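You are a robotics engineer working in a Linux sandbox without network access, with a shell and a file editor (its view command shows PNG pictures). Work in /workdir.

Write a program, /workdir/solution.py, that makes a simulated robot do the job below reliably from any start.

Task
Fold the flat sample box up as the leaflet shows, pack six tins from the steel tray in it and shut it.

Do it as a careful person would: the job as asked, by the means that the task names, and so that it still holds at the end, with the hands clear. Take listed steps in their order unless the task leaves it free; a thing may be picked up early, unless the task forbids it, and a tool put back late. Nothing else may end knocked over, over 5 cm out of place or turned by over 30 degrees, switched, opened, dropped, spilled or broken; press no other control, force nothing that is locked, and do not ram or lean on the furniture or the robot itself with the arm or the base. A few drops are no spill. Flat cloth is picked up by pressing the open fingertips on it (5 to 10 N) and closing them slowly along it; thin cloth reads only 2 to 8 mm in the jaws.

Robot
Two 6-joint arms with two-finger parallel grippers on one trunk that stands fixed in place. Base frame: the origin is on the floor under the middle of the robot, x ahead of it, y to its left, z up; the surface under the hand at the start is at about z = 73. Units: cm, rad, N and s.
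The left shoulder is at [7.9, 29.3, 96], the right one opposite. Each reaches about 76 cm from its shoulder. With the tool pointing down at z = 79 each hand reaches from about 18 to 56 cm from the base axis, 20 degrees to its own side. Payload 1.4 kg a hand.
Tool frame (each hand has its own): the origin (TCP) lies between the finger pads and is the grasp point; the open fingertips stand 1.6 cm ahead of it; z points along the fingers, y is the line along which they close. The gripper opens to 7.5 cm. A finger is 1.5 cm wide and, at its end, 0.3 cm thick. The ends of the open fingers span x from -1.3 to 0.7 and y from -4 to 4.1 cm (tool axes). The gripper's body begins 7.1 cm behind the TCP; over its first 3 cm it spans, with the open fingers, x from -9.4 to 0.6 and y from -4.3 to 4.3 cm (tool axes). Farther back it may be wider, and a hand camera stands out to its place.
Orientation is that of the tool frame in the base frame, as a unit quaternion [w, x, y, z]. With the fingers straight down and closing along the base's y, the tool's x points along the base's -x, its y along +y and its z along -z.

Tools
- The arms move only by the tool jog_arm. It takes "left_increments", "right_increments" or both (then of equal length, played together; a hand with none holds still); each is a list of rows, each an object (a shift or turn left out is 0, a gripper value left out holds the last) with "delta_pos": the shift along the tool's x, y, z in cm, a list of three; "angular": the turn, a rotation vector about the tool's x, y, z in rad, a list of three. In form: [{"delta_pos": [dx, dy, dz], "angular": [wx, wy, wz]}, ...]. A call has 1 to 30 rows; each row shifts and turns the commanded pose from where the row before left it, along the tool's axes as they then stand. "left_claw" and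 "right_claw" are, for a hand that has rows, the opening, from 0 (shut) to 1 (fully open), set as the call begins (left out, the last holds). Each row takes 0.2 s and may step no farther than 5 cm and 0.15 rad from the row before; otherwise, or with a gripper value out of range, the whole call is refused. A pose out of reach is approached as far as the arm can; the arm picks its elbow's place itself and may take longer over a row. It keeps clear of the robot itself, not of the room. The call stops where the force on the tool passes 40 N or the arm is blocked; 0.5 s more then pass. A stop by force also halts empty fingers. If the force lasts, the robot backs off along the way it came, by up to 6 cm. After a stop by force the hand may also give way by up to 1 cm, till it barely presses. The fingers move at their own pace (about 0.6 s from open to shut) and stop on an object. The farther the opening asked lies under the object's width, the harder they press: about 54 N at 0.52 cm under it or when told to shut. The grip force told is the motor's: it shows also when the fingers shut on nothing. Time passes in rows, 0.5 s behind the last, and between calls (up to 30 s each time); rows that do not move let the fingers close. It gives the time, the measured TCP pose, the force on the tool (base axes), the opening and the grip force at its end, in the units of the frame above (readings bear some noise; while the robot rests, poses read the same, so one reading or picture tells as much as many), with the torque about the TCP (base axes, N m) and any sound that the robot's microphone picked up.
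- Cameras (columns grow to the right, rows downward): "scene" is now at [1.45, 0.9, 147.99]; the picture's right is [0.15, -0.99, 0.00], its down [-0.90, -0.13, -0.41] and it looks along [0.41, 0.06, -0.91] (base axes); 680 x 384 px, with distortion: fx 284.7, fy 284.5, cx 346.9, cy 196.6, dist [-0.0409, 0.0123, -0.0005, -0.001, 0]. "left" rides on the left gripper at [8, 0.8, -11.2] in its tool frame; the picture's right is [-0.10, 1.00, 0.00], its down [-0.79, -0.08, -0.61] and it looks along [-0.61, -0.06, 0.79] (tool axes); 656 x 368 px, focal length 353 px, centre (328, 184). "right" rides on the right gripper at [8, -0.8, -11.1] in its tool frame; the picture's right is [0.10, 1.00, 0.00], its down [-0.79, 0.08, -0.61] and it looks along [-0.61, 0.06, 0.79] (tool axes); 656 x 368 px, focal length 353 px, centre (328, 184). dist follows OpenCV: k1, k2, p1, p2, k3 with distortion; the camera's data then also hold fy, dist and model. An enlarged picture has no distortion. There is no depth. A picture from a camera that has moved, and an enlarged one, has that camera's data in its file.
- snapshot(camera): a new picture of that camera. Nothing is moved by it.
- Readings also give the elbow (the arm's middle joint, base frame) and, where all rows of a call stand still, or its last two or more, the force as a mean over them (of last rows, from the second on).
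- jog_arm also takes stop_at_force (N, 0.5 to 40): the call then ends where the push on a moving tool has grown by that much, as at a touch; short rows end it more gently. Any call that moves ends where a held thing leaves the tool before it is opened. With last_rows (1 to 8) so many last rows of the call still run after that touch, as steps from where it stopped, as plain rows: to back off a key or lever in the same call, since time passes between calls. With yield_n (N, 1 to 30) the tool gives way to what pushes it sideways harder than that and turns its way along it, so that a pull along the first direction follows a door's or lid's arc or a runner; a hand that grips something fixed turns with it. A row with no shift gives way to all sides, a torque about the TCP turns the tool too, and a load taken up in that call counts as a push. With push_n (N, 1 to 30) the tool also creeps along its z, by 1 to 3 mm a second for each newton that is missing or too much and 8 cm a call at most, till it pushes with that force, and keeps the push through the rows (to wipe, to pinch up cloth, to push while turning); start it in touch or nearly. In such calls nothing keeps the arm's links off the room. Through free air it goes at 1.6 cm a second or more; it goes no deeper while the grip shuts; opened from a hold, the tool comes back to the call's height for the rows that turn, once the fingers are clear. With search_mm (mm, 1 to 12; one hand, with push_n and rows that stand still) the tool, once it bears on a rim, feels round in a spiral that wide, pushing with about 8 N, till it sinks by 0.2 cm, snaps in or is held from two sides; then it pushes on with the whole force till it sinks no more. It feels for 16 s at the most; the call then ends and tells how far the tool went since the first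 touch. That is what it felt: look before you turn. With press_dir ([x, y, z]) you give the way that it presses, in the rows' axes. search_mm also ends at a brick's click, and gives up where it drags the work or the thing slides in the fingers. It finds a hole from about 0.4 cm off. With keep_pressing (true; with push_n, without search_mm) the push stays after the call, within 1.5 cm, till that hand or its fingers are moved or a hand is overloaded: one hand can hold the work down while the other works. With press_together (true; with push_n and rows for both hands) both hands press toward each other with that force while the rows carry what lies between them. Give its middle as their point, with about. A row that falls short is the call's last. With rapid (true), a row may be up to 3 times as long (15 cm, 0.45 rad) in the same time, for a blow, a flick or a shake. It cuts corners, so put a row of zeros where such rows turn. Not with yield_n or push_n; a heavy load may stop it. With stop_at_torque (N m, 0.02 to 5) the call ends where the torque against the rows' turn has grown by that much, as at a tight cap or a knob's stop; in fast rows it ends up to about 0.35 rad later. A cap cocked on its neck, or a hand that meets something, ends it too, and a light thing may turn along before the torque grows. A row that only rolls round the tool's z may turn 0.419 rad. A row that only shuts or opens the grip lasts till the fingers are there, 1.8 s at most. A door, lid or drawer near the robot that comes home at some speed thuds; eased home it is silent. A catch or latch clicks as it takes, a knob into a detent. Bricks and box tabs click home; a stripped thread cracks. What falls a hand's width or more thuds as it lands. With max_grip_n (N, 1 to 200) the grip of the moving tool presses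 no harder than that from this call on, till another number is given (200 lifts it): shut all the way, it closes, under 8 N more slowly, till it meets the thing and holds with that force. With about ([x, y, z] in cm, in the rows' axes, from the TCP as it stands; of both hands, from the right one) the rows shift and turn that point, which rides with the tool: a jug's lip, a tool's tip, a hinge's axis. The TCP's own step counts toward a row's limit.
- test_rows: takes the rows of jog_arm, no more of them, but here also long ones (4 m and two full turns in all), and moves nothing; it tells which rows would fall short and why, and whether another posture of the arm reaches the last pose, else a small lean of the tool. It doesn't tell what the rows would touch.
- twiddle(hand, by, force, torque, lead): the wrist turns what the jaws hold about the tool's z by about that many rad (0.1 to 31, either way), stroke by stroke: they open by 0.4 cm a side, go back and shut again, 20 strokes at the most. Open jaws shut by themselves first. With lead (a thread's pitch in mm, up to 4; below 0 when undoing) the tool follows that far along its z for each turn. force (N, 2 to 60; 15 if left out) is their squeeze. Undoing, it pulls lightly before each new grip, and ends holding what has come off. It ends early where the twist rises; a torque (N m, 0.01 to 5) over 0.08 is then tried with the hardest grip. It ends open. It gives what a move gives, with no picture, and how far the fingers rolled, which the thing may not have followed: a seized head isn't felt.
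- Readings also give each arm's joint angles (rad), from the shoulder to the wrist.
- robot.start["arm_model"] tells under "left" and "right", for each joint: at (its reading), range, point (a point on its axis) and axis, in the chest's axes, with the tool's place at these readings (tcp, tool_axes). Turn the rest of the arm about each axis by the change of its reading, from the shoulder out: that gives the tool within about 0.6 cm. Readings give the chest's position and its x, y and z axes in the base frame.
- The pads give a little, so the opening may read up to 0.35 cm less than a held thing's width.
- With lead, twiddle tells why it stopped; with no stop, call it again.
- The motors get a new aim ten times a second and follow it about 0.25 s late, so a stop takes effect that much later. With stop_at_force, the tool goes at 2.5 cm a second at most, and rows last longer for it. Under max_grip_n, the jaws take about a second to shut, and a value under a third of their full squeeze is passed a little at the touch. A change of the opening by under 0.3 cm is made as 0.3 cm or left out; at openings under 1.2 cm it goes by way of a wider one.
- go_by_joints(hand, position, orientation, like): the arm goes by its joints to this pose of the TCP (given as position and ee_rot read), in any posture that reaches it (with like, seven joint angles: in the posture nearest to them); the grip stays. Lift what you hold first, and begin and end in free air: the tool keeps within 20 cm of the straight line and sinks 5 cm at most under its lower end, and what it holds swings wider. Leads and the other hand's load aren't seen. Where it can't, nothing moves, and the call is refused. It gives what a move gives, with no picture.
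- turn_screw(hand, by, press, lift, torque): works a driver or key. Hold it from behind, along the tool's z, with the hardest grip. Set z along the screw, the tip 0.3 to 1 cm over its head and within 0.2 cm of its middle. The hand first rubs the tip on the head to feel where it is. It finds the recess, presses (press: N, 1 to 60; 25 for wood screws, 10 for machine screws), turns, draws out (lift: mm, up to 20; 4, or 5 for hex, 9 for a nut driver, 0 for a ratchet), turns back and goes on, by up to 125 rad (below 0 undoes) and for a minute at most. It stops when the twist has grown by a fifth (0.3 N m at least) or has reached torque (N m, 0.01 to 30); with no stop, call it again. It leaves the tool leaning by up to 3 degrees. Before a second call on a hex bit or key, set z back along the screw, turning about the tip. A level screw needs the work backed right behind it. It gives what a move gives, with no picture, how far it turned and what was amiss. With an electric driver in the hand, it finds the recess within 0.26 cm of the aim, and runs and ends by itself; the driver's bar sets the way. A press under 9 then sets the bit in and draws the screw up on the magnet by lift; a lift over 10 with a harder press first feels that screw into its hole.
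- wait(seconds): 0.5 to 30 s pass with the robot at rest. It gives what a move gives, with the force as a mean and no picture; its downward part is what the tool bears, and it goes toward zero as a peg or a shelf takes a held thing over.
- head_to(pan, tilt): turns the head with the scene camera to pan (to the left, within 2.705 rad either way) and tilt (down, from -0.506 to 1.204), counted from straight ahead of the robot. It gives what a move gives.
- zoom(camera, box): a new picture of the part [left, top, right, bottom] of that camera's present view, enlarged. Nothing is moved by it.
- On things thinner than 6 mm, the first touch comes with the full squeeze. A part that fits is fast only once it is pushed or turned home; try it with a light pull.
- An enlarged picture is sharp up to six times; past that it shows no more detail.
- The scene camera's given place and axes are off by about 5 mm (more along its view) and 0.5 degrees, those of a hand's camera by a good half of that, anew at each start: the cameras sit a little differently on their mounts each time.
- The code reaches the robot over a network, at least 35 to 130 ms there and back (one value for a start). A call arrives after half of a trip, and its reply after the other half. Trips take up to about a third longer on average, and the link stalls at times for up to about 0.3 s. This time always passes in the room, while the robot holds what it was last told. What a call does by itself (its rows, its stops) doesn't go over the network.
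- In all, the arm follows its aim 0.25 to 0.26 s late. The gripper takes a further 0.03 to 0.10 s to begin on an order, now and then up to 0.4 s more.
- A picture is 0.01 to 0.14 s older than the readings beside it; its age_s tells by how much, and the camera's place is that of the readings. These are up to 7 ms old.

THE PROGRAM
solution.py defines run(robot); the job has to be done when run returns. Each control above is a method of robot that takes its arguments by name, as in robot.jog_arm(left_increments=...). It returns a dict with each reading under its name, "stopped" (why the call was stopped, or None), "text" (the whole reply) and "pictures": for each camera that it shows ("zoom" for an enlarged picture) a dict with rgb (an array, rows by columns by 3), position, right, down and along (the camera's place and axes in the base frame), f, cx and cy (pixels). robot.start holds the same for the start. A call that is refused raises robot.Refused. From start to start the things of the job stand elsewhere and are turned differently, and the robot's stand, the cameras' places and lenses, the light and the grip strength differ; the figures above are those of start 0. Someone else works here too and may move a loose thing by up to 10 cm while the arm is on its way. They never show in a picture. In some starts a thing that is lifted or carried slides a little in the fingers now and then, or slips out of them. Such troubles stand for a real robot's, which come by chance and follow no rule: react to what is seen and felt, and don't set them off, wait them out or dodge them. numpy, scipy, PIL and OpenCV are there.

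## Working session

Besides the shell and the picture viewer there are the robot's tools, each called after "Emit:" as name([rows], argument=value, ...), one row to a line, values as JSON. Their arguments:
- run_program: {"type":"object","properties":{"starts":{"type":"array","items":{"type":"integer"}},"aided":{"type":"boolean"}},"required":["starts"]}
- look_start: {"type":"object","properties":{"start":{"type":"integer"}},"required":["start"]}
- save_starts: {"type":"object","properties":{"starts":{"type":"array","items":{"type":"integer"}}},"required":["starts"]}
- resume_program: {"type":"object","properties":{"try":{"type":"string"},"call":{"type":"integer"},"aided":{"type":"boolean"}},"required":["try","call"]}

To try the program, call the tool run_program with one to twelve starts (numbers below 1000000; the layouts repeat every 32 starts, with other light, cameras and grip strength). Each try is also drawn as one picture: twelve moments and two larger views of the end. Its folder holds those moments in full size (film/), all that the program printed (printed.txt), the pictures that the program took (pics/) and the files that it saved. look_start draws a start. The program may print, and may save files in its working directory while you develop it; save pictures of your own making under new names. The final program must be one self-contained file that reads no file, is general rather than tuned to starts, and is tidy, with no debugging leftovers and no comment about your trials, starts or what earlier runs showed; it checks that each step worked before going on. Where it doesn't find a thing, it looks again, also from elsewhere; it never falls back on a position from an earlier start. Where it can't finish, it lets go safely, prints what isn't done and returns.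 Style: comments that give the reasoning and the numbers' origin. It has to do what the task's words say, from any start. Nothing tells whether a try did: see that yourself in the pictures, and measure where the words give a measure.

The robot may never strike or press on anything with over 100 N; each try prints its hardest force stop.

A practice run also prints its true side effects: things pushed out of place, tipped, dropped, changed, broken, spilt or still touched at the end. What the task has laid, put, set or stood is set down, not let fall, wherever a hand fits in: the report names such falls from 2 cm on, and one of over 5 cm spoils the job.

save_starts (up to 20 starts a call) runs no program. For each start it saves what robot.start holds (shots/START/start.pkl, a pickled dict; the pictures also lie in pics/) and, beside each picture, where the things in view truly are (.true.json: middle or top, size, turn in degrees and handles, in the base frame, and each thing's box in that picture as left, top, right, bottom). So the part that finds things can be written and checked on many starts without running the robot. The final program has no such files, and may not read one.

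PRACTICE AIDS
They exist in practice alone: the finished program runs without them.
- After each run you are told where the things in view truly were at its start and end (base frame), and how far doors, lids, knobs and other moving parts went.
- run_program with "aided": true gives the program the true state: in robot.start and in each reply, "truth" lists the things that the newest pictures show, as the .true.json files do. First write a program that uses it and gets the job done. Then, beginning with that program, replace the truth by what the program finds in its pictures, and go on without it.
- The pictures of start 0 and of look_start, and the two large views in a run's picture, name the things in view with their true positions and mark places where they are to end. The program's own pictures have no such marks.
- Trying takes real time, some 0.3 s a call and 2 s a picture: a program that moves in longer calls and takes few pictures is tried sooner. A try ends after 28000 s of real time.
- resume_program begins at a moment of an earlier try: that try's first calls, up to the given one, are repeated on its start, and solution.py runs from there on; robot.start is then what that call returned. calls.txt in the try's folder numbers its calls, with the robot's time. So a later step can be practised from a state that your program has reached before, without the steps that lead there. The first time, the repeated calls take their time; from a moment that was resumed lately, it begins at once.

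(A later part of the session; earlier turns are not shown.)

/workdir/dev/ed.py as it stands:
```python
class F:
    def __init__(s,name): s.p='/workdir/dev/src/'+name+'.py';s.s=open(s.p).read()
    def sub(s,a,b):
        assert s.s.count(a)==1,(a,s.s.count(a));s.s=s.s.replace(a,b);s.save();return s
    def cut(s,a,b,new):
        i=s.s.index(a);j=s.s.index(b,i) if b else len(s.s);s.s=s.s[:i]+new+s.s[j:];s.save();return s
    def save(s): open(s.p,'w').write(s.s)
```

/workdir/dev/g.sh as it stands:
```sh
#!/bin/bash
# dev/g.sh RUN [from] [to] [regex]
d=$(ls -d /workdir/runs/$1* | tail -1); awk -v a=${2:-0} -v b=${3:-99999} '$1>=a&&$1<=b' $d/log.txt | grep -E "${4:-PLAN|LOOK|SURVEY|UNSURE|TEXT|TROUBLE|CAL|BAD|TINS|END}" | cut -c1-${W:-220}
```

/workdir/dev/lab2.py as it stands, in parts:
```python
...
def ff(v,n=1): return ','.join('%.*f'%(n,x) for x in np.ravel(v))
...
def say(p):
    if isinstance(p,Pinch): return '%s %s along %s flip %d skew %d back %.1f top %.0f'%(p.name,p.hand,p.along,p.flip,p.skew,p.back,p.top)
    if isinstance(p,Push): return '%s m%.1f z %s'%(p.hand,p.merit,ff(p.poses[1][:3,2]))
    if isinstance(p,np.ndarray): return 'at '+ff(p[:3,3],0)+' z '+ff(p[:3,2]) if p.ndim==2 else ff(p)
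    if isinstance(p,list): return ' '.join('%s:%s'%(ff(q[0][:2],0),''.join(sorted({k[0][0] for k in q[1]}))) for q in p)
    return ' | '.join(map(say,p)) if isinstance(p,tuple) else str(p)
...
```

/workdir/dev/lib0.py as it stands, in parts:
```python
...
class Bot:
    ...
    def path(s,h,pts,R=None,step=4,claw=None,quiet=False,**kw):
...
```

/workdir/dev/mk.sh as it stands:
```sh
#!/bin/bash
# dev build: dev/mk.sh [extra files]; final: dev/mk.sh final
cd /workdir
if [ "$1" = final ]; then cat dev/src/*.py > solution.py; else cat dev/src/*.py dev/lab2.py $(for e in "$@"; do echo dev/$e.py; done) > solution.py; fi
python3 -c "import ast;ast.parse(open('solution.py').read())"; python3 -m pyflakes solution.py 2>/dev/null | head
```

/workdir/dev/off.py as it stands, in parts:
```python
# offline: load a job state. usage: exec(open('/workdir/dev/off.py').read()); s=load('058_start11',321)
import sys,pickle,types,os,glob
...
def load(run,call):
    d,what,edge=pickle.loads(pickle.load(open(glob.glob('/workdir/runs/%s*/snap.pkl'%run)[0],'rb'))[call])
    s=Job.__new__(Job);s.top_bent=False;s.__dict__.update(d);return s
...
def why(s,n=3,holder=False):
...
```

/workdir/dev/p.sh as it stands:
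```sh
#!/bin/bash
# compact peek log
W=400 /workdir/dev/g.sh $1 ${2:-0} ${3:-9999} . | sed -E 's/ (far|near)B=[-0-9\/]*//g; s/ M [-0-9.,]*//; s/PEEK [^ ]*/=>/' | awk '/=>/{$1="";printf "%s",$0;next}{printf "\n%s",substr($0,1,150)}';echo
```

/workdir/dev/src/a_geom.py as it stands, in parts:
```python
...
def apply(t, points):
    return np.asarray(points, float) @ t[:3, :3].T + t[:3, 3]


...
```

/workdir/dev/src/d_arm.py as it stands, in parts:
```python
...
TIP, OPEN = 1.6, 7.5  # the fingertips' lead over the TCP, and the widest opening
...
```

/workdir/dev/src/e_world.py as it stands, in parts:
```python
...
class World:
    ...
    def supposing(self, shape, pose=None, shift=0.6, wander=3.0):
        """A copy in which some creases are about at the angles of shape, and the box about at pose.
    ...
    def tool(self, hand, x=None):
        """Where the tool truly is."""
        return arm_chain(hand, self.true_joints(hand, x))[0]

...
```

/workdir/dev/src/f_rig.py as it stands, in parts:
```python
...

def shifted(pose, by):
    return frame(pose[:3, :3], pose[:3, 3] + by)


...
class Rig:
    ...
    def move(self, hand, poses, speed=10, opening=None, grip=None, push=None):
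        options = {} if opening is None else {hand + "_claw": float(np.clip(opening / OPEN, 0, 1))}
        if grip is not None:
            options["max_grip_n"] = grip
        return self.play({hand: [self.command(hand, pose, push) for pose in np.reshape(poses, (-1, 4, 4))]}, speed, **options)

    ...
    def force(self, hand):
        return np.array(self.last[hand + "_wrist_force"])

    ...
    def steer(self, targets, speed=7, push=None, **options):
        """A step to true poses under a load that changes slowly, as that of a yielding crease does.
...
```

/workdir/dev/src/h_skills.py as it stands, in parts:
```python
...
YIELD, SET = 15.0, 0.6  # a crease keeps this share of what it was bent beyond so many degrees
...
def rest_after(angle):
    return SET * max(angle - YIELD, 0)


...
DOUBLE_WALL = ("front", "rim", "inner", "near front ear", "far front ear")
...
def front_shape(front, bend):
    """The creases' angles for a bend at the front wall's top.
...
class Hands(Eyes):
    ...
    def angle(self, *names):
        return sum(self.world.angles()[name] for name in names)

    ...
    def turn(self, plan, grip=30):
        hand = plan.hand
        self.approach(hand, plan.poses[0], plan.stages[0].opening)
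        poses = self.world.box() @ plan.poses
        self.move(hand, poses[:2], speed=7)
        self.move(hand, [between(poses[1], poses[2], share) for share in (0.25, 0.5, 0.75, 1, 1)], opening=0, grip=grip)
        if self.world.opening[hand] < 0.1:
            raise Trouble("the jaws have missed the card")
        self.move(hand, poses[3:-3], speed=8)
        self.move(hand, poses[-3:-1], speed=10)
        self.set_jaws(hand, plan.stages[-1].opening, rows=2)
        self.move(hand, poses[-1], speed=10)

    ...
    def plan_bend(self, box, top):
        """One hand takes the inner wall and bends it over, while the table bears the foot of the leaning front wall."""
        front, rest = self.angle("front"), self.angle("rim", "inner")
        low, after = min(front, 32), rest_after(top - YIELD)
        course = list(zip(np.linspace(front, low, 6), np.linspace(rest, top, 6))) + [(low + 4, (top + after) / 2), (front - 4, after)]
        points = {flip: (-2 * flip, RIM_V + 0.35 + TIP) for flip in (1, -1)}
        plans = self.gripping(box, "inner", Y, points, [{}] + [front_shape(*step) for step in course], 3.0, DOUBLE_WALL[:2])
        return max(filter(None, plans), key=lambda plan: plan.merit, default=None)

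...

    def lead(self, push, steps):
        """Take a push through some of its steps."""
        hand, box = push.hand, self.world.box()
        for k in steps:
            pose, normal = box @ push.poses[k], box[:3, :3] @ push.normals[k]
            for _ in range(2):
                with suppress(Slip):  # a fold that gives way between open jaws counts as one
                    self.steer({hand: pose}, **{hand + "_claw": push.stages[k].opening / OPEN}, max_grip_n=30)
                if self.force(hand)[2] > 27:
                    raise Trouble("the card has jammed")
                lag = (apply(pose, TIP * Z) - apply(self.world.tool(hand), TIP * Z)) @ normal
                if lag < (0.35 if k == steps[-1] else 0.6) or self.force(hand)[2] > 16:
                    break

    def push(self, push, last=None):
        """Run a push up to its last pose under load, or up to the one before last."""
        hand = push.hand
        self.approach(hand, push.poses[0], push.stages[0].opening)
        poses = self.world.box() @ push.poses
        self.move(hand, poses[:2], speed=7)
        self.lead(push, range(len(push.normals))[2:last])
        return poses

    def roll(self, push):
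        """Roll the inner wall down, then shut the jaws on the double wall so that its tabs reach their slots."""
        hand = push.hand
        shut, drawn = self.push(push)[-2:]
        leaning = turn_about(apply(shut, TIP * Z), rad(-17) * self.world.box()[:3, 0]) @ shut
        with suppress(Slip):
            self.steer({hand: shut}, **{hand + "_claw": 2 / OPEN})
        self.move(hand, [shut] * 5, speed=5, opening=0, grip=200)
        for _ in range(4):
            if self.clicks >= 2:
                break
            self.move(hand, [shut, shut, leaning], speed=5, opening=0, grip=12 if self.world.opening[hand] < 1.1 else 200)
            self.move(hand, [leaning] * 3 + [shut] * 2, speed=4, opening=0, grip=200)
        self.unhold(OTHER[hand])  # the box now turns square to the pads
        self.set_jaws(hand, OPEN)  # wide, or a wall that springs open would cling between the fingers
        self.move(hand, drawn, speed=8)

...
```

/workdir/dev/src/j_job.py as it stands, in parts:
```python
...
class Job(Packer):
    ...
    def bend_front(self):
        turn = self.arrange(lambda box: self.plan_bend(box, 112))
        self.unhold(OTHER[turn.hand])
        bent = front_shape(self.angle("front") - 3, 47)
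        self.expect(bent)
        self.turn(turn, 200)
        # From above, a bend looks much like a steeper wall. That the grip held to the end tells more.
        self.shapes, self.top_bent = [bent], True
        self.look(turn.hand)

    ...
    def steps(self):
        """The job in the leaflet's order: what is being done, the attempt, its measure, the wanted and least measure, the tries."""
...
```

Emit:
resume_program(try="058_start11", call=321, aided=true)

```text
start 11: the program ran to its end; ended at 563 s after 68 calls; force stops 0; side effects: none; picture: runs/063_start11/film.png
truly, at the start (base frame, cm): flat sample box middle [33.4, -8.3, 73.1], turned -167.0 degrees; tin middle [25.6, 28.1, 74.5], turned 103.0 degrees; flat sample box inside top [33.5, -8.5, 73.3], turned -167.0 degrees; tin middle [29.3, 34.7, 74.5], turned 126.0 degrees; tin middle [35.9, 31.0, 74.5], turned 80.0 degrees; tin middle [42.6, 27.3, 74.5], turned 34.0 degrees; tin middle [38.9, 20.7, 74.5], turned 11.0 degrees; tin middle [32.3, 24.4, 74.5], turned 57.0 degrees; flat sample box front wall middle [31.1, 1.6, 73.1], turned to -0.0 degrees (shut 90.0, open 0.0); flat sample box wall top middle [30.5, 4.3, 73.1], turned to -0.0 degrees (shut 90.0, open 0.0); flat sample box inner wall middle [29.8, 6.9, 73.1], turned to 0.0 degrees (shut 90.0, open 0.0); flat sample box right front ear middle [19.3, -1.1, 73.1], turned to -0.0 degrees (shut 90.0, open 0.0); flat sample box right side middle [21.7, -11.1, 73.1], turned to 0.0 degrees (shut 90.0, open 0.0); flat sample box left front ear middle [42.9, 4.5, 73.1], turned to -0.0 degrees (shut 90.0, open 0.0); steel tray middle [34.1, 27.7, 73.6], turned 61.0 degrees; flat sample box left side middle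 [45.2, -5.5, 73.1], turned to 0.0 degrees (shut 90.0, open 0.0)
truly, at the end (base frame, cm): flat sample box middle [39.8, -18.3, 73.2], turned -171.0 degrees; flat sample box inside top [39.8, -18.4, 73.3], turned -171.0 degrees; tin middle [29.3, 34.7, 74.5], turned 126.0 degrees; tin middle [35.9, 31.0, 74.5], turned 80.0 degrees; tin middle [42.6, 27.3, 74.5], turned 34.0 degrees; flat sample box inner wall middle [38.4, -9.9, 78.5], turned to 70.7 degrees (shut 90.0, open 0.0); flat sample box wall top middle [38.1, -7.7, 77.3], turned to 36.7 degrees (shut 90.0, open 0.0); flat sample box front wall middle [38.3, -9.2, 75.1], turned to 51.6 degrees (shut 90.0, open 0.0); flat sample box right back ear middle [33.8, -27.1, 75.9], turned to 80.4 degrees (shut 90.0, open 0.0); flat sample box right front ear middle [31.6, -11.8, 75.9], turned to 81.9 degrees (shut 90.0, open 0.0); flat sample box back wall middle [41.4, -28.3, 73.2], turned to -0.0 degrees (shut 90.0, open 0.0); flat sample box right side middle [29.9, -19.8, 75.6], turned to 83.1 degrees (shut 90.0, open 0.0); flat sample box left back ear middle [48.2, -24.8, 75.9], turned to 79.8 degrees (shut 90.0, open 0.0); flat sample box left front ear middle [45.5, -9.5, 75.9], turned to 81.9 degrees (shut 90.0, open 0.0); flat sample box left side middle [49.6, -16.7, 75.6], turned to 83.1 degrees (shut 90.0, open 0.0); flat sample box lid middle [42.9, -37.8, 73.1], turned to 0.0 degrees (shut 90.0, open 0.0)
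truly, parts that move: flat sample box front wall turns from 90 (shut) to 0 (open) degrees: -0 at the start, -0 to 91.8 on the way, 51.6 at the end; flat sample box wall top turns from 90 (shut) to 0 (open) degrees: -0 at the start, -0 to 68.5 on the way, 36.7 at the end; flat sample box inner wall turns from 90 (shut) to 0 (open) degrees: 0 at the start, 0 to 119.4 on the way, 70.7 at the end; flat sample box right front ear turns from 90 (shut) to 0 (open) degrees: -0 at the start, -0 to 103.9 on the way, 81.9 at the end; flat sample box right side turns from 90 (shut) to 0 (open) degrees: 0 at the start, 0 to 88.3 on the way, 83.1 at the end; flat sample box left front ear turns from 90 (shut) to 0 (open) degrees: -0 at the start, -0 to 104.1 on the way, 81.9 at the end; flat sample box left side turns from 90 (shut) to 0 (open) degrees: 0 at the start, 0 to 88.3 on the way, 83.1 at the end; flat sample box left back ear turns from 90 (shut) to 0 (open) degrees: 79.9 at the start, 79.8 to 79.9 on the way, 79.8 at the end
```

```bash
cd /workdir; W=200 dev/p.sh 063_start11 2>/dev/null | tail -52
```

```text
321 STEP doubling the front wall t=503 real=0
321 PLAN right m-0.3 z -0.0,-0.1,-1.0
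322 r tip -2.2,12.4,10.1 z -0.00,-0.07,-1.00 e -0.2,0.2,-0.0 F 5,2,-0 w 3.02 0 => front=40 rim=16 inner=30 far=81 farF=81 near=80 nearF=82
324 check r 42/44 w7/334 s36 box 39.6,-19.2,8.2 39.7,-19.0,8.0 front=41/40 rim=16/16 inner=30/30 far=81/81 farF=83/81 near=84/80 nearF=81/82
325 r tip -2.1,12.2,3.8 z 0.00,-0.07,-1.00 e -0.1,0.4,0.3 F -1,-0,2 w 3.02 0 => front=40 rim=16 inner=30 far=81 farF=81 near=80 nearF=82
327 r tip -2.0,11.9,3.8 z -0.00,-0.07,-1.00 e 0.0,0.4,0.1 F -0,1,2 w 0.24 55 => front=39 rim=19 inner=30 far=81 farF=81 near=80 nearF=82
329 r tip -1.9,11.9,3.6 z 0.00,0.81,-0.59 e 0.1,0.2,0.4 F -4,0,5 w 0.24 55 => front=37 rim=66 inner=43 far=81 farF=81 near=80 nearF=82
331 r tip -2.0,12.0,3.6 z 0.00,-0.08,-1.00 e -0.1,0.2,0.2 F -5,-3,1 w 0.22 55 => front=34 rim=28 inner=25 far=81 farF=81 near=80 nearF=82
333 r tip -2.1,12.0,3.6 z 0.00,-0.07,-1.00 e -0.1,0.3,0.2 F -0,1,1 w 2.02 0 => front=34 rim=28 inner=25 far=81 farF=81 near=80 nearF=82
335 r tip -1.9,12.6,10.0 z -0.00,-0.08,-1.00 e 0.1,0.3,0.0 F -0,-1,-3 w 2.02 0 => front=34 rim=28 inner=25 far=81 farF=81 near=80 nearF=82
337 LOOK r 44/44 w10/335 s41 box 39.7,-19.2,8.4 39.8,-19.1,8.0 front=37/34 rim=41/28 inner=6/25 far=80/81 farF=83/81 near=84/80 nearF=81/82
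337 PLAN left m0.4 z 0.4,-0.6,-0.7 | at -2,-5,2 z 0.2,0.2,-1.0
338 r tip -2.0,-4.7,3.4 z 0.15,0.19,-0.97 e -0.1,-0.0,-0.0 F 5,-0,-2 w 0.0 40
339 check r 71/72 w6/462 s65 box 39.6,-19.3,8.8 39.8,-19.1,8.0 front=34/34 rim=43 inner=7 far=81/81 farF=81 near=80/80 nearF=80/82
340 r tip -1.9,-4.6,1.2 z 0.16,0.20,-0.97 e -0.1,0.0,0.2 F -3,1,1 w 0.0 40
341 r tip -1.8,-4.7,0.6 z 0.16,0.20,-0.97 e -0.1,-0.0,0.2 F -3,0,2 w 0.0 40
342 r tip -1.8,-4.7,0.4 z 0.16,0.20,-0.97 e -0.0,-0.0,0.3 F -3,2,4 w 0.0 40
343 r tip -1.9,-4.6,0.3 z 0.15,0.20,-0.97 e -0.1,0.1,0.4 F -2,-1,9 w 0.0 40
344 r tip -2.0,-4.7,0.1 z 0.15,0.19,-0.97 e 0.5,1.4,1.2 F -1,-1,26 w 0.0 40
345 l tip -1.4,18.2,9.9 z 0.37,-0.62,-0.69 e -0.1,0.1,0.3 F -0,1,4 w 5.56 0 => front=34 rim=28 inner=25 far=81 near=80
347 check l 69/74 w11/117 s59 box 39.7,-19.3,8.9 39.8,-19.1,8.0 front=35/34 rim=43/28 inner=8/25 far=81/81 farF=81 near=80/80 nearF=80/82
348 l tip -0.3,15.9,5.2 z 0.37,-0.62,-0.69 e -0.3,0.1,0.0 F -2,3,3 w 5.56 0 => front=34 rim=28 inner=25 far=81 farF=81 near=80 nearF=82
350 l tip 0.0,10.8,6.0 z 0.37,-0.62,-0.69 e -0.2,0.1,-0.1 F -2,6,2 w 5.56 0 => front=60 rim=35 inner=32 farF=82 near=80 nearF=82
352 l tip 0.0,8.5,5.8 z 0.38,-0.62,-0.69 e -0.2,0.1,-0.0 F -1,4,3 w 5.56 0 => front=75 rim=38 inner=34 far=79 farF=86 near=79 nearF=86
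354 l tip -0.1,7.7,5.1 z 0.37,-0.61,-0.70 e -0.2,-0.1,0.2 F -4,6,4 w 5.56 0 => front=81 rim=44 inner=39 far=79 farF=87 near=79 nearF=87
356 l tip -0.0,6.9,4.8 z 0.37,-0.54,-0.76 e -0.1,-0.7,0.8 F -3,5,6 w 4.97 0 => front=87 rim=46 inner=42 far=80 farF=99 near=80 nearF=99
358 l tip -0.0,6.3,4.4 z 0.37,-0.45,-0.81 e -0.2,-1.5,1.5 F -3,8,12 w 4.4 1 => front=92 rim=45 inner=51 far=83 farF=104 near=83 nearF=104
360 l tip 0.2,6.5,4.2 z 0.38,-0.45,-0.81 e 0.0,-2.2,2.1 F -1,2,14 w 4.4 2 => front=92 rim=44 inner=53 far=84 farF=104 near=84 nearF=104
362 TEXT ['stopped in row 2 (left hand): the held thing left the tool; the commanded pose is now the measured one']
362 l tip 0.4,6.7,2.8 z 0.39,-0.28,-0.88 e 0.0,0.0,0.0 F 0,-0,2 w 3.75 0 => front=87 rim=62 inner=74 far=87 farF=89 near=87 nearF=89
364 l tip 0.1,7.4,2.5 z 0.38,0.00,-0.93 e 0.1,0.0,-0.1 F -2,6,4 w 1.97 3 => front=89 rim=65 inner=98 far=87 farF=90 near=87 nearF=90
366 l tip 0.1,7.8,2.5 z 0.38,0.02,-0.93 e 0.1,0.4,-0.2 F 2,-4,3 w 0.84 47 => front=90 rim=68 inner=112 far=88 farF=90 near=88 nearF=90
368 l tip 0.2,7.6,2.6 z 0.39,-0.26,-0.88 e 0.3,0.2,-0.0 F 2,-6,2 w 1.59 15 => front=90 rim=52 inner=115 far=88 farF=90 near=88 nearF=90
370 l tip 0.0,8.0,2.5 z 0.38,0.02,-0.93 e 0.1,0.6,-0.2 F -3,9,3 w 0.84 51 => front=90 rim=64 inner=116 far=88 farF=90 near=88 nearF=90
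372 l tip 0.4,7.7,2.6 z 0.39,-0.26,-0.88 e 0.4,0.4,-0.0 F 2,-5,4 w 1.59 13 => front=90 rim=50 inner=117 far=88 farF=90 near=88 nearF=90
374 l tip 0.1,8.1,2.6 z 0.38,0.03,-0.92 e 0.1,0.7,-0.1 F -3,12,5 w 0.84 50 => front=90 rim=62 inner=118 far=88 farF=90 near=88 nearF=90
376 l tip 0.3,7.8,2.6 z 0.40,-0.25,-0.88 e 0.4,0.5,-0.0 F 3,-7,1 w 1.57 14 => front=90 rim=49 inner=119 far=88 farF=90 near=88 nearF=90
378 l tip 0.1,8.2,2.6 z 0.38,0.03,-0.93 e 0.1,0.8,-0.0 F -2,10,2 w 0.84 44 => front=90 rim=60 inner=119 far=88 farF=90 near=88 nearF=90
380 l tip 0.3,7.8,2.5 z 0.40,-0.25,-0.88 e 0.4,0.5,-0.1 F 4,-7,2 w 1.54 15 => front=90 rim=49 inner=119 far=88 farF=90 near=88 nearF=90
382 l tip 0.1,8.2,2.6 z 0.38,0.04,-0.92 e 0.1,0.8,-0.0 F -3,11,4 w 0.84 54 => front=90 rim=60 inner=119 far=88 farF=90 near=88 nearF=90
384 r tip -1.5,-3.4,4.1 z 0.18,0.26,-0.95 e 0.4,1.1,0.9 F 0,-0,-3 w 0.0 40
385 l tip -0.2,8.1,2.4 z 0.38,0.03,-0.93 e -0.1,0.7,-0.3 F -1,3,1 w 7.51 0 => front=55 rim=37 inner=71 far=83 farF=83 near=83 nearF=83
387 l tip -2.2,8.2,6.6 z 0.37,0.04,-0.93 e -0.2,0.9,-0.7 F -0,4,-1 w 7.51 0 => front=52 rim=37 inner=71 far=83 farF=82 near=83 nearF=82
389 LOOK l 26/28 w2/230 s22 r-3 box 38.9,-18.1,9.4 39.8,-18.3,9.0 front=53/52 rim=56/37 inner=49/71 far=83/83 farF=84/82 near=84/83 nearF=84/82
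389 END real=210
```

```bash
cd /workdir; sed -i 's/RIM_V + 0.35 + TIP/RIM_V - 0.1 + TIP/' dev/src/h_skills.py; dev/mk.sh resume spy x1; dev/g.sh 063_start11 326 331 tip
```

```text
327 r tip -2.0,11.9,3.8 z -0.00,-0.07,-1.00 e 0.0,0.4,0.1 F -0,1,2 M -0.03,-0.12,-0.05 w 0.24 55
329 r tip -1.9,11.9,3.6 z 0.00,0.81,-0.59 e 0.1,0.2,0.4 F -4,0,5 M -0.23,-0.02,-0.07 w 0.24 55
331 r tip -2.0,12.0,3.6 z 0.00,-0.08,-1.00 e -0.1,0.2,0.2 F -5,-3,1 M 0.06,0.06,0.02 w 0.22 55
```

Emit:
resume_program(try="058_start11", call=321, aided=true)

```text
start 11: the program ran to its end; ended at 555 s after 60 calls; force stops 0; side effects: none; picture: runs/064_start11/film.png
truly, at the start (base frame, cm): flat sample box middle [33.4, -8.3, 73.1], turned -167.0 degrees; tin middle [25.6, 28.1, 74.5], turned 103.0 degrees; flat sample box inside top [33.5, -8.5, 73.3], turned -167.0 degrees; tin middle [29.3, 34.7, 74.5], turned 126.0 degrees; tin middle [35.9, 31.0, 74.5], turned 80.0 degrees; tin middle [42.6, 27.3, 74.5], turned 34.0 degrees; tin middle [38.9, 20.7, 74.5], turned 11.0 degrees; tin middle [32.3, 24.4, 74.5], turned 57.0 degrees; flat sample box front wall middle [31.1, 1.6, 73.1], turned to -0.0 degrees (shut 90.0, open 0.0); flat sample box wall top middle [30.5, 4.3, 73.1], turned to -0.0 degrees (shut 90.0, open 0.0); flat sample box inner wall middle [29.8, 6.9, 73.1], turned to 0.0 degrees (shut 90.0, open 0.0); flat sample box right front ear middle [19.3, -1.1, 73.1], turned to -0.0 degrees (shut 90.0, open 0.0); flat sample box right side middle [21.7, -11.1, 73.1], turned to 0.0 degrees (shut 90.0, open 0.0); flat sample box left front ear middle [42.9, 4.5, 73.1], turned to -0.0 degrees (shut 90.0, open 0.0); steel tray middle [34.1,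 27.7, 73.6], turned 61.0 degrees; flat sample box left side middle [45.2, -5.5, 73.1], turned to 0.0 degrees (shut 90.0, open 0.0)
truly, at the end (base frame, cm): flat sample box middle [39.9, -19.0, 73.2], turned -171.0 degrees; flat sample box inside top [39.9, -19.2, 73.3], turned -171.0 degrees; tin middle [29.3, 34.7, 74.5], turned 126.0 degrees; tin middle [35.9, 31.0, 74.5], turned 80.0 degrees; tin middle [42.6, 27.3, 74.5], turned 34.0 degrees; flat sample box wall top middle [38.8, -11.7, 78.1], turned to 79.6 degrees (shut 90.0, open 0.0); flat sample box inner wall middle [38.9, -12.1, 75.8], turned to 99.4 degrees (shut 90.0, open 0.0); flat sample box front wall middle [38.7, -11.4, 75.6], turned to 89.5 degrees (shut 90.0, open 0.0); flat sample box right back ear middle [34.1, -27.7, 75.7], turned to 80.4 degrees (shut 90.0, open 0.0); flat sample box back wall middle [41.4, -29.0, 73.2], turned to -0.0 degrees (shut 90.0, open 0.0); flat sample box right side middle [30.3, -20.4, 75.6], turned to 88.9 degrees (shut 90.0, open 0.0); flat sample box left back ear middle [48.0, -25.7, 75.7], turned to 79.8 degrees (shut 90.0, open 0.0); flat sample box left side middle [49.5, -17.6, 75.6], turned to 88.9 degrees (shut 90.0, open 0.0); flat sample box lid middle [42.8, -38.5, 73.1], turned to 0.0 degrees (shut 90.0, open 0.0); flat sample box right lid wing middle [31.9, -40.5, 73.2], turned to 0.2 degrees (shut 90.0, open 0.0); flat sample box left lid wing middle [53.8, -37.2, 73.2], turned to 0.1 degrees (shut 90.0, open 0.0)
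truly, parts that move: flat sample box front wall turns from 90 (shut) to 0 (open) degrees: -0 at the start, -0 to 91.3 on the way, 89.5 at the end; flat sample box wall top turns from 90 (shut) to 0 (open) degrees: -0 at the start, -0 to 92 on the way, 79.6 at the end; flat sample box inner wall turns from 90 (shut) to 0 (open) degrees: 0 at the start, 0 to 111.3 on the way, 99.4 at the end; flat sample box right front ear turns from 90 (shut) to 0 (open) degrees: -0 at the start, -0 to 113 on the way, 89.6 at the end; flat sample box right side turns from 90 (shut) to 0 (open) degrees: 0 at the start, 0 to 89.4 on the way, 88.9 at the end; flat sample box left front ear turns from 90 (shut) to 0 (open) degrees: -0 at the start, -0 to 112.9 on the way, 89.6 at the end; flat sample box left side turns from 90 (shut) to 0 (open) degrees: 0 at the start, 0 to 89.4 on the way, 88.9 at the end; flat sample box left back ear turns from 90 (shut) to 0 (open) degrees: 79.9 at the start, 79.8 to 79.9 on the way, 79.8 at the end
```

```bash
cd /workdir; W=200 dev/p.sh 064_start11 2>/dev/null | tail -52; dev/g.sh 064_start11 326 331 tip
```

```text
321 STEP doubling the front wall t=503 real=0
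321 PLAN right m-0.4 z 0.2,-0.1,-1.0
322 r tip -1.8,12.3,10.1 z 0.20,-0.07,-0.98 e -0.1,0.1,-0.0 F 5,3,-1 w 3.02 0 => front=40 rim=16 inner=30 far=81 farF=81 near=80 nearF=82
324 check r 50/52 w7/293 s44 box 39.6,-19.2,8.0 39.7,-19.0,8.0 front=41/40 rim=16/16 inner=30/30 far=80/81 farF=83/81 near=84/80 nearF=81/82
325 r tip -1.7,12.0,3.5 z 0.21,-0.07,-0.98 e -0.0,0.3,0.3 F -1,-0,2 w 3.02 0 => front=40 rim=16 inner=30 far=81 farF=81 near=80 nearF=82
327 r tip -1.6,11.9,3.5 z 0.21,-0.07,-0.98 e 0.1,0.4,0.2 F 0,3,4 w 0.27 55 => front=38 rim=35 inner=16 far=81 farF=81 near=80 nearF=82
329 r tip -1.4,12.4,3.7 z 0.21,0.80,-0.56 e 0.3,0.3,0.8 F 1,-4,7 w 0.27 55 => front=45 rim=87 inner=15 far=81 farF=81 near=80 nearF=81
331 r tip -1.6,11.9,3.2 z 0.21,-0.07,-0.97 e 0.1,0.3,0.2 F -4,-2,2 w 0.24 55 => front=33 rim=45 inner=9 far=81 farF=81 near=80 nearF=81
333 r tip -1.5,11.8,3.2 z 0.21,-0.08,-0.97 e 0.2,0.2,0.2 F -3,-2,1 w 2.05 0 => front=33 rim=44 inner=22 far=81 farF=81 near=80 nearF=81
335 r tip -1.5,12.4,10.0 z 0.20,-0.08,-0.98 e 0.1,0.2,0.0 F -0,-1,-1 w 2.05 0 => front=33 rim=44 inner=22 far=81 farF=81 near=80 nearF=81
337 LOOK r 52/52 w15/298 s47 box 39.8,-19.1,8.6 39.9,-18.9,8.0 front=37/33 rim=41 inner=6/22 far=79/81 farF=83/81 near=84/80 nearF=81/81
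337 PLAN left m0.4 z 0.4,-0.6,-0.7 | at -2,-5,2 z 0.2,0.2,-1.0
338 r tip -1.8,-4.7,3.6 z 0.16,0.19,-0.97 e -0.1,-0.0,0.1 F 3,-1,-1 w 0.0 38
339 check r 75/77 w7/464 s62 box 39.7,-19.1,9.2 39.9,-18.9,8.0 front=35/33 rim=49 inner=13 far=80/81 farF=81 near=84/80 nearF=81/81
340 r tip -1.8,-4.6,1.3 z 0.17,0.20,-0.97 e -0.0,0.0,0.3 F 0,0,2 w 0.0 38
341 r tip -1.8,-4.6,0.7 z 0.17,0.20,-0.97 e 0.0,0.0,0.3 F -0,-0,1 w 0.0 38
342 r tip -1.9,-4.6,0.4 z 0.16,0.20,-0.97 e 0.0,0.0,0.3 F -2,-0,3 w 0.0 38
343 r tip -1.8,-4.5,0.3 z 0.16,0.20,-0.97 e -0.0,0.1,0.5 F -2,-3,9 w 0.0 38
344 r tip -2.0,-4.7,0.1 z 0.15,0.18,-0.97 e 0.7,1.4,1.2 F -1,-0,23 w 0.0 38
345 l tip -1.3,18.2,9.9 z 0.37,-0.62,-0.69 e 0.0,0.2,0.3 F 1,0,3 w 5.56 0 => front=33 rim=44 inner=22 far=81 near=80
347 check l 50/54 w9/109 s42 box 39.7,-19.1,9.2 39.9,-18.9,8.0 front=35/33 rim=49/44 inner=13/22 far=80/81 farF=81 near=84/80 nearF=81/81
348 l tip -0.4,15.9,5.1 z 0.37,-0.62,-0.69 e -0.4,0.0,-0.1 F -1,2,3 w 5.56 0 => front=33 rim=44 inner=22 far=81 farF=81 near=80 nearF=81
350 l tip 0.2,10.9,6.1 z 0.37,-0.62,-0.69 e -0.2,-0.0,-0.1 F -2,4,1 w 5.56 0 => front=52 rim=46 inner=30 farF=81 near=80 nearF=81
352 l tip 0.0,8.7,5.8 z 0.38,-0.62,-0.69 e -0.2,0.1,0.0 F -3,4,2 w 5.56 0 => front=64 rim=52 inner=33 far=80 farF=83 near=80 nearF=83
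354 l tip -0.1,7.6,5.0 z 0.37,-0.60,-0.71 e -0.1,-0.1,0.2 F -2,6,4 w 5.56 0 => front=71 rim=58 inner=36 far=80 farF=88 near=79 nearF=88
356 l tip 0.1,6.8,4.9 z 0.37,-0.54,-0.75 e -0.1,-0.8,0.9 F -3,4,5 w 4.97 0 => front=78 rim=57 inner=38 far=80 farF=98 near=80 nearF=98
358 l tip 0.0,6.3,4.3 z 0.38,-0.44,-0.81 e 0.0,-1.6,1.5 F -3,6,10 w 4.43 3 => front=89 rim=56 inner=43 far=86 farF=111 near=86 nearF=111
360 l tip 0.2,6.5,4.1 z 0.38,-0.45,-0.81 e 0.2,-2.3,2.0 F -3,2,10 w 4.48 6 => front=89 rim=56 inner=43 far=86 farF=112 near=86 nearF=112
362 l tip -0.0,6.5,3.9 z 0.36,-0.29,-0.88 e 0.3,-2.8,2.6 F -3,6,23 w 4.0 16 => front=91 rim=47 inner=58 far=89 farF=113 near=89 nearF=113
364 l tip -0.0,7.4,1.7 z 0.39,0.01,-0.92 e 0.2,-2.8,0.9 F -2,4,9 w 2.24 20 => front=90 rim=92 inner=68 far=89 farF=90 near=89 nearF=90
366 l tip 0.2,7.6,2.3 z 0.39,0.01,-0.92 e 0.1,0.2,-0.4 F -3,6,-4 w 0.84 55 => front=90 rim=69 inner=111 far=89 farF=90 near=89 nearF=90
368 l tip 0.2,7.2,2.3 z 0.39,-0.27,-0.88 e 0.2,-0.1,-0.2 F 4,-10,-4 w 1.76 12 => front=89 rim=63 inner=104 far=89 farF=90 near=89 nearF=90
370 l tip -0.2,7.8,2.2 z 0.37,0.01,-0.93 e -0.2,0.5,-0.4 F -3,9,-2 w 0.84 55 => front=90 rim=72 inner=108 far=88 farF=90 near=88 nearF=90
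372 l tip 0.1,7.5,2.3 z 0.39,-0.26,-0.88 e 0.1,0.1,-0.3 F 1,-8,-1 w 1.67 15 => front=90 rim=71 inner=108 far=88 farF=90 near=88 nearF=90
374 TEXT ['heard: click, click']
374 l tip -0.3,7.8,2.3 z 0.37,0.02,-0.93 e -0.3,0.4,-0.3 F -2,11,-1 w 0.86 55 => front=90 rim=81 inner=100 far=89 farF=90 near=89 nearF=90
376 r tip -1.9,-4.3,3.2 z 0.16,0.20,-0.97 e -0.1,0.3,-0.0 F -0,-0,-2 w 0.0 38
377 l tip -0.1,7.2,2.7 z 0.37,-0.00,-0.93 e -0.1,-0.1,0.1 F -3,7,1 w 7.51 0 => front=90 rim=80 inner=99 far=89 farF=90 near=89 nearF=90
379 l tip -2.2,7.1,6.8 z 0.37,-0.00,-0.93 e -0.3,-0.2,-0.4 F 3,-6,-1 w 7.51 0 => front=90 rim=80 inner=99 far=89 farF=90 near=89 nearF=90
381 LOOK l 35/44 w3/207 s26 r16 box 39.7,-19.3,8.7 39.9,-19.0,9.0 front=98/90 rim=77/80 inner=118/99 far=90/89 farF=90/90 near=90/89 nearF=90/90
381 END real=189
327 r tip -1.6,11.9,3.5 z 0.21,-0.07,-0.98 e 0.1,0.4,0.2 F 0,3,4 M -0.19,-0.21,-0.08 w 0.27 55
329 r tip -1.4,12.4,3.7 z 0.21,0.80,-0.56 e 0.3,0.3,0.8 F 1,-4,7 M -0.34,0.20,0.10 w 0.27 55
331 r tip -1.6,11.9,3.2 z 0.21,-0.07,-0.97 e 0.1,0.3,0.2 F -4,-2,2 M 0.07,-0.04,0.06 w 0.24 55
```

```bash
cd /workdir; W=200 dev/p.sh 059_start12 2>/dev/null | grep -v "^[0-9]* r tip" | head -48; grep -n "ROLL\|course" dev/src_bak_054/h_skills.py | head
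```

```text
380 STEP doubling the front wall t=632 real=1027
380 PLAN left m-0.2 z 0.2,-0.7,-0.7 | at -2,-5,2 z 0.2,0.1,-1.0
382 check r 87/91 w8/445 s77 box 38.0,-23.3,10.4 39.0,-22.9,10.0 front=37/33 rim=36 inner=12 far=79/80 farF=76/77 near=83/79 nearF=83/82
388 l tip -0.8,17.9,9.4 z 0.21,-0.65,-0.73 e -0.1,0.2,-0.1 F -0,1,3 w 4.45 0 => front=33 rim=47 inner=4 far=80 near=79
390 check l 53/55 w10/143 s46 box 37.9,-23.4,9.4 39.0,-22.9,10.0 front=36/33 rim=36/47 inner=11/4 far=79/80 farF=75 near=83/79 nearF=83/82
391 l tip -0.2,15.6,4.8 z 0.20,-0.65,-0.73 e -0.2,0.2,-0.1 F -4,4,3 w 4.45 0 => front=33 rim=47 inner=4 farF=77 near=79 nearF=82
393 l tip 0.0,9.9,5.9 z 0.21,-0.65,-0.73 e -0.1,0.3,-0.1 F -3,5,3 w 4.45 0 => front=63 rim=55 inner=4 farF=82 near=79 nearF=82
395 l tip 0.0,8.0,5.5 z 0.21,-0.66,-0.72 e -0.1,0.3,0.0 F -3,5,3 w 4.45 0 => front=75 rim=63 inner=5 farF=86 near=78 nearF=86
397 l tip -0.1,6.6,5.1 z 0.20,-0.63,-0.75 e -0.0,-0.2,0.5 F -4,7,6 w 4.15 0 => front=87 rim=65 inner=6 far=80 farF=101 near=80 nearF=101
399 l tip -0.1,6.0,4.6 z 0.20,-0.51,-0.83 e 0.0,-0.7,1.3 F -1,6,11 w 3.74 1 => front=92 rim=66 inner=13 far=84 farF=109 near=83 nearF=110
401 l tip -0.1,6.0,4.4 z 0.20,-0.50,-0.84 e 0.0,-1.1,1.8 F -0,8,18 w 3.74 0 => front=92 rim=68 inner=15 far=84 farF=109 near=84 nearF=110
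403 l tip -0.1,6.3,4.0 z 0.21,-0.30,-0.93 e -0.0,-1.5,2.4 F -0,9,28 w 3.15 0 => front=91 rim=80 inner=14 far=89 farF=111 near=89 nearF=111
405 l tip -0.1,6.5,3.4 z 0.21,-0.14,-0.97 e -0.1,-1.8,2.8 F -0,5,32 w 2.76 23 => front=91 rim=82 inner=20 farF=108 near=92 nearF=110
407 l tip -0.1,6.5,3.2 z 0.21,-0.13,-0.97 e -0.1,-2.0,3.3 F -2,7,38 w 2.74 23 => front=91 rim=82 inner=22 farF=108 near=92 nearF=109 => front=91 rim=82 inner=22 far=92 farF=108 near=92 nearF=109 => front=91 rim=82 inner=22 far=92 farF=108 near=92 nearF=109
411 l tip -0.1,6.5,3.8 z 0.20,-0.17,-0.97 e 0.0,-0.7,2.3 F -0,6,28 w 2.33 58 => front=91 rim=78 inner=30 far=92 farF=106 near=92 nearF=107 => front=91 rim=78 inner=30 far=92 farF=106 near=92 nearF=106 => front=91 rim=78 inner=31 far=92 near=92
415 l tip -0.1,6.7,3.7 z 0.19,-0.29,-0.94 e -0.1,-0.5,2.2 F -3,11,30 w 1.83 58 => front=91 rim=75 inner=37 far=92 near=92
417 l tip -0.2,6.9,3.7 z 0.18,-0.41,-0.89 e -0.2,-0.3,2.2 F -1,14,33 w 1.53 59 => front=91 rim=75 inner=39 far=92 near=92
419 l tip -0.1,7.0,3.8 z 0.19,-0.15,-0.97 e -0.1,-0.3,2.4 F -0,10,30 w 1.36 58 => front=91 rim=77 inner=39 far=92 near=92
421 TEXT ["left hand out of reach, approached as far as the arm can: row 2 (row 2: the arm can't take that pose from this posture; short by 0.1 cm and
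421 l tip -0.2,7.1,3.8 z 0.19,-0.09,-0.98 e 0.0,0.0,0.0 F 2,5,29 w 1.35 58 => front=91 rim=77 inner=40 far=92 near=92
422 TROUBLE a pose was out of reach ['double_front', '_rf', 'move', 'play']
423 l tip 0.1,6.1,2.2 z 0.21,-0.11,-0.97 e 0.4,-1.0,-1.6 F 1,0,7 w 2.96 1 => front=90 rim=98 inner=44 far=91 near=91
425 l tip -0.8,9.0,5.6 z 0.23,-0.09,-0.97 e 0.4,-0.5,-2.6 F 2,1,-1 w 2.95 0 => front=60 rim=76 inner=30 far=87 near=85
429 l tip 1.5,61.5,23.5 z 0.03,0.04,-1.00 e -0.8,-0.4,-1.0 F 4,-0,1 w 2.95 0 => front=51 inner=22 far=86 near=82 nearF=82
431 l tip 2.1,61.9,24.5 z -0.01,-0.00,-1.00 e -0.2,-0.0,0.1 F -5,-2,-2 w 2.95 0 => front=51 inner=22 far=86 near=82 nearF=82
435 SURVEY  230/245 w41/760 s177 box 38.0,-23.2,10.0 39.0,-23.0,10.0 front=59 rim=42 inner=16 far=85 farF=76 near=83/82 nearF=83
436 TINS 6 edge 28.8 tray 52,15,12 stand ['69,-51,92,-0'] loose 6 packed []
436 STEP doubling the front wall t=679 real=1136
436 PLAN left m-0.4 z 0.2,-0.7,-0.7 | at -2,-5,2 z 0.2,0.2,-1.0
438 check r 73/87 w8/442 s51 box 38.2,-23.5,10.3 39.0,-23.0,10.0 front=54/51 rim=48 inner=22/22 far=86/86 farF=83 near=83/82 nearF=83/82
444 l tip -1.2,14.5,11.0 z 0.20,-0.66,-0.72 e -0.4,-0.0,0.5 F -0,0,3 w 4.45 0 => front=51 rim=52 inner=22 far=86 near=82
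446 check l 40/40 w8/162 s35 box 38.2,-23.1,8.8 39.0,-23.0,10.0 front=54/51 rim=48/52 inner=22/22 far=86/86 farF=83 near=83/82 nearF=83
447 l tip -0.5,12.2,6.4 z 0.20,-0.66,-0.73 e -0.5,0.0,0.5 F -1,5,3 w 4.45 0 => front=51 rim=52 inner=22 near=82 nearF=82
449 l tip -0.0,9.5,5.9 z 0.21,-0.66,-0.72 e -0.4,-0.2,0.8 F -2,5,2 w 4.45 0 => front=54 rim=56 inner=22 farF=85 nearF=82
451 l tip 0.1,7.9,5.5 z 0.21,-0.66,-0.72 e -0.4,-0.4,0.9 F -3,6,3 w 4.45 0 => front=63 rim=64 inner=24 farF=86 nearF=84
453 l tip 0.1,7.0,5.0 z 0.21,-0.61,-0.77 e -0.3,-0.6,1.3 F -2,6,4 w 4.16 1 => front=71 rim=68 inner=26 farF=87 nearF=90
455 l tip 0.3,6.0,4.3 z 0.22,-0.47,-0.85 e 0.0,-1.2,1.7 F -3,7,6 w 3.69 1 => front=89 rim=70 inner=28 farF=94 nearF=109
457 l tip 0.2,6.4,3.4 z 0.21,-0.21,-0.95 e 0.2,-1.4,1.5 F -1,2,5 w 3.2 1 => front=88 rim=96 inner=38 farF=90 nearF=90
459 l tip 0.3,6.5,3.2 z 0.22,-0.02,-0.98 e 0.5,-1.7,1.6 F -1,6,7 w 2.2 1 => front=88 rim=98 inner=51 farF=90 nearF=90
461 l tip 0.2,6.4,3.0 z 0.22,-0.01,-0.98 e 0.6,-2.0,1.6 F 1,1,7 w 2.52 2 => front=88 rim=98 inner=52 farF=90 nearF=90 => front=88 rim=98 inner=52 farF=90 nearF=90 => front=88 rim=98 inner=52 far=90 near=90
465 l tip 0.1,6.5,2.9 z 0.23,-0.04,-0.97 e 0.1,-0.8,1.5 F 1,-3,8 w 1.36 58 => front=90 rim=78 inner=88 far=90 near=89 => front=90 rim=78 inner=89 far=90 near=89 => front=90 rim=78 inner=89 far=90 near=89
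469 l tip 0.2,6.7,3.0 z 0.24,-0.16,-0.96 e 0.3,-0.5,1.5 F 2,-10,8 w 1.1 58 => front=90 rim=66 inner=110 far=90 near=88
471 l tip 0.2,6.7,3.0 z 0.24,-0.29,-0.93 e 0.2,-0.6,1.6 F 2,-8,7 w 1.4 58 => front=90 rim=51 inner=116 far=90 near=88
473 l tip 0.3,6.8,3.0 z 0.24,-0.02,-0.97 e 0.2,-0.5,1.5 F 3,-8,8 w 0.87 58 => front=90 rim=78 inner=102 far=90 near=89
475 TEXT ["left hand out of reach, approached as far as the arm can: row 2 (row 2: the arm can't take that pose from this posture; short by 0.0 cm and
475 l tip 0.2,6.7,2.9 z 0.24,0.04,-0.97 e 0.0,0.0,0.0 F -2,3,9 w 0.88 57 => front=90 rim=82 inner=99 far=90 near=89
476 TROUBLE a pose was out of reach ['double_front', '_rf', 'move', 'play']
337:        course = list(zip(np.linspace(front, low, 6), np.linspace(rest, top, 6))) + [(low + 4, (top + after) / 2), (front - 4, after)]
338:        plans = self.gripping(box, "inner", Y, dict.fromkeys((1, -1), (0, 16.8)), [{}] + [front_shape(*step) for step in course], 3.0)
360:        course = [(64, 66, 1, 4.4), (75, 78, 1, 4.4), (80, 92, 0.9, 4.2), (85, 110, 0.65, 3.7), (88, 130, 0.3, 3.2), (90, 150, 0, 2.4)]
361:        shapes = [{}] + [front_shape(*step[:2]) for step in course]
370:            turns = np.array([[jaw_turn(box[:3, 1], last + step[2] * (first - last), flip, skew) for step in course[:1] + course]
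372:            poses, stages, normals, _ = self.following(box, "inner", (0, 15.9), shapes, turns, [step[3] for step in course[:1] + course], (-flip,), DOUBLE_WALL)
388:        course = [(0, 0, 77), (10, 9, 58), (25, 11, 48), (45, 11, 42), (65, 11, 33), (80, 11, 27), (91, 11, 22), (66, 5, 36), (40, -1, 48)]
389:        shapes = [{}] + [dict(zip(("back", "lid", "flap"), step)) for step in course]
393:    def lid_pushes(self, box, place, course, last=30, back_off=0):
394:        """Shut fingers push the lid, at a place along and from its crease, through a course of the back wall's and the lid's angles."""
```

```bash
cd /workdir; grep -n "self.lead\|self.push(" dev/src/*.py; cat > dev/t.py <<'EOF'
import sys;sys.path.insert(0,'/workdir/dev')
from ed import F
f=F('h_skills')
f.cut("    def lead(self, push, steps):","    def push(self, push, last=None):",'''    def lead(self, push, steps, most=27):
        """Take a push through some of its steps, pressing down with no more than so many newtons."""
        hand, box = push.hand, self.world.box()
        for k in steps:
            pose, normal = box @ push.poses[k], box[:3, :3] @ push.normals[k]
            for _ in range(2):
                with suppress(Slip):  # a fold that gives way between open jaws counts as one
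                    self.steer({hand: pose}, **{hand + "_claw": push.stages[k].opening / OPEN}, max_grip_n=30)
                if self.force(hand)[2] > most:
                    raise Jam("the card has jammed")
                lag = (apply(pose, TIP * Z) - apply(self.world.tool(hand), TIP * Z)) @ normal
                if lag < (0.35 if k == steps[-1] else 0.6):
                    break

''')
f.sub('''        shut, drawn = self.push(push)[-2:]
''','''        _, _, _, eased, *_, shut, drawn = self.push(push, 4)
        # The descending top wedges the ears inward. Eased off, they spring back, but a little lower each time.
        for most in (11, 14, 18, 24):
            with suppress(Jam):
                self.lead(push, range(4, len(push.normals)), most)
                break
            with suppress(Slip):
                self.move(hand, eased, speed=7, opening=push.stages[3].opening)
        else:
            raise Jam("the ears block the inner wall")
''')
f.sub('''        self.move(hand, poses[3:-3], speed=8)
''','''        self.move(hand, poses[3:-3], speed=8)
        self.steer({hand: poses[-4]})
''')
f.sub("low, after = min(front, 32), rest_after(top - YIELD)","low, after = min(front, 27), rest_after(top - YIELD)")
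f.sub("[(low + 4, (top + after) / 2), (front - 4, after)]","[(low + 10, (top + after) / 2), (44, after)]")
f.sub("3.0, DOUBLE_WALL[:2])","3.0, DOUBLE_WALL)")
F('f_rig').sub('''def shifted(''','''class Jam(Trouble):
    """The card resists more than a crease does."""


def shifted(''')
F('j_job').sub("self.plan_bend(box, 112)","self.plan_bend(box, 119)").sub('front_shape(self.angle("front") - 3, 47)','front_shape(42, 57)')
exec(open('/workdir/dev/off.py').read())
s=load('058_start11',321);why(s,5)
for fr,be in ((42,22),(40,46)):
  s.world=s.world.supposing(front_shape(fr,be))
  for top in (119,):
        p=s.plan_bend(s.world.box(),top);print('==',fr,be,top,p and (say(p),ff(p.poses[2][:3,3]),ff(p.poses[2][:3,0])))
EOF
python3 dev/t.py; grep -n "STEP doubling" runs/058*/log.txt | head -30
```

```text
dev/src/h_skills.py:480:        self.lead(push, range(len(push.normals))[2:last])
dev/src/h_skills.py:486:        shut, drawn = self.push(push)[-2:]
dev/src/h_skills.py:514:        self.push(push, first)
dev/src/h_skills.py:517:        self.lead(push, [first])
dev/src/h_skills.py:523:        self.lead(tuck, range(2, 6))
dev/src/h_skills.py:528:        self.lead(push, [first + 4, first + 5])
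dev/src/j_job.py:87:        poses = self.push(push)
dev/src/j_job.py:124:        poses = self.push(push)
left reachable 0 of 10 result None
   best room [ 0.05  0.08  0.08  0.06  0.08  0.12 -1.11 -2.33 -0.68  0.08  0.09] q [ 1.11  1.69  0.24  2.07  2.24 -1.79]
right reachable 3 of 10 result (np.float64(0.10567718694558953), np.int64(0))
   0 0.43 [ 0.06 -0.43 -0.9 ] [-0.99 -0.15  0.  ] [1.1 1.8 1.8 1.8 1.8 1.8 1.8 0.6 1.8 1.8 7.2] 7 [(0.59, 'near', [8.1, -12.4, 0.0]), (1.76, 'far front ear', [-7.6, -8.3, 0.0])]
   2 0.83 [ 0.27 -0.39 -0.88] [-0.95 -0.23 -0.19] [3.5 1.8 1.8 1.8 1.8 1.8 1.8 0.1 1.8 1.8 5.7] 7 [(0.05, 'near', [8.1, -12.4, 0.0]), (1.74, 'near front ear', [8.1, -12.4, 0.0])]
   4 1.23 [ 0.46 -0.34 -0.82] [-0.88 -0.31 -0.37] [1.4 0.9 0.9 0.9 0.9 0.9 0.9 0.1 0.9 0.9 3. ] 7 [(0.11, 'near front ear', [8.1, -12.4, 0.0]), (0.32, 'near', [8.1, -12.4, 0.0])]
== 42 22 119 ('right m0.1 z -0.0,-0.4,-0.9', '-2.0,12.0,4.8', '-1.0,-0.0,0.0')
left reachable 0 of 10 result None
   best room [ 0.06  0.07  0.07  0.08  0.11 -0.52 -1.45 -2.33 -0.68  0.08  0.09] q [ 1.11  1.69  0.24  2.07  2.24 -1.79]
right reachable 4 of 10 result (np.float64(0.14429244367798927), np.int64(0))
   0 0.43 [ 0.01 -0.07 -1.  ] [-0.99 -0.15  0.  ] [7.2 1.8 1.8 1.8 1.8 1.8 1.8 0.6 1.8 1.8 7.2] 7 [(0.59, 'near', [8.1, -12.4, 0.0]), (1.76, 'far front ear', [-7.6, -8.3, 0.0])]
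   1 0.83 [-0.2  -0.1  -0.98] [-0.97 -0.13  0.21] [ 3.6 -0.  -0.  -0.  -0.  -0.  -0.  -0.1 -0.  -0.   6.1] 7 [(-0.1, 'far front ear', [-7.6, -8.3, 0.0]), (-0.0, 'inner', [-7.6, -8.3, 0.0])]
   2 0.83 [ 0.22 -0.04 -0.98] [-0.97 -0.16 -0.21] [5.1 1.8 1.8 1.8 1.8 1.8 1.8 0.1 1.8 1.8 5.7] 7 [(0.05, 'near', [8.1, -12.4, 0.0]), (1.74, 'near front ear', [8.1, -12.4, 0.0])]
   4 1.23 [ 0.41 -0.   -0.91] [-0.9  -0.16 -0.41] [2.5 0.9 0.9 0.9 0.9 0.9 0.5 0.1 0.9 0.9 3. ] 7 [(0.11, 'near front ear', [8.1, -12.4, 0.0]), (0.32, 'near', [8.1, -12.4, 0.0])]
== 40 46 119 ('right m0.1 z -0.0,-0.1,-1.0', '-2.0,11.6,4.8', '-1.0,-0.0,0.0')
runs/058_start11/log.txt:281:260 STEP doubling the front wall t=410 real=733
runs/058_start11/log.txt:294:271 STEP doubling the front wall t=431 real=759
runs/058_start11/log.txt:307:282 STEP doubling the front wall t=447 real=783
runs/058_start11/log.txt:320:293 STEP doubling the front wall t=459 real=804
runs/058_start11/log.txt:339:310 STEP doubling the front wall t=482 real=845
runs/058_start11/log.txt:352:321 STEP doubling the front wall t=503 real=882
runs/058_start11/log.txt:382:348 STEP doubling the front wall t=539 real=942
runs/058_start11/log.txt:412:375 STEP doubling the front wall t=577 real=1013
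runs/058_start11/log.txt:443:402 STEP doubling the front wall t=615 real=1074
runs/058_start12/log.txt:335:307 STEP doubling the front wall t=516 real=873
runs/058_start12/log.txt:350:320 STEP doubling the front wall t=540 real=905
runs/058_start12/log.txt:365:333 STEP doubling the front wall t=559 real=937
runs/058_start12/log.txt:377:343 STEP doubling the front wall t=572 real=960
runs/058_start12/log.txt:396:360 STEP doubling the front wall t=596 real=1007
runs/058_start12/log.txt:409:371 STEP doubling the front wall t=618 real=1046
runs/058_start12/log.txt:420:380 STEP doubling the front wall t=631 real=1067
runs/058_start12/log.txt:448:407 STEP doubling the front wall t=671 real=1141
runs/058_start12/log.txt:476:432 STEP doubling the front wall t=711 real=1211
runs/058_start12/log.txt:502:455 STEP doubling the front wall t=748 real=1280
runs/058_start3/log.txt:296:270 STEP doubling the front wall t=418 real=744
runs/058_start3/log.txt:310:282 STEP doubling the front wall t=439 real=770
runs/058_start3/log.txt:326:296 STEP doubling the front wall t=459 real=801
runs/058_start3/log.txt:339:307 STEP doubling the front wall t=476 real=828
runs/058_start3/log.txt:360:326 STEP doubling the front wall t=499 real=867
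runs/058_start3/log.txt:373:337 STEP doubling the front wall t=520 real=900
runs/058_start3/log.txt:384:346 STEP doubling the front wall t=533 real=925
runs/058_start3/log.txt:396:356 STEP doubling the front wall t=547 real=950
runs/058_start3/log.txt:407:365 STEP doubling the front wall t=560 real=977
runs/058_start3/log.txt:418:374 STEP doubling the front wall t=574 real=1004
runs/058_start3/log.txt:429:383 STEP doubling the front wall t=587 real=1031
```

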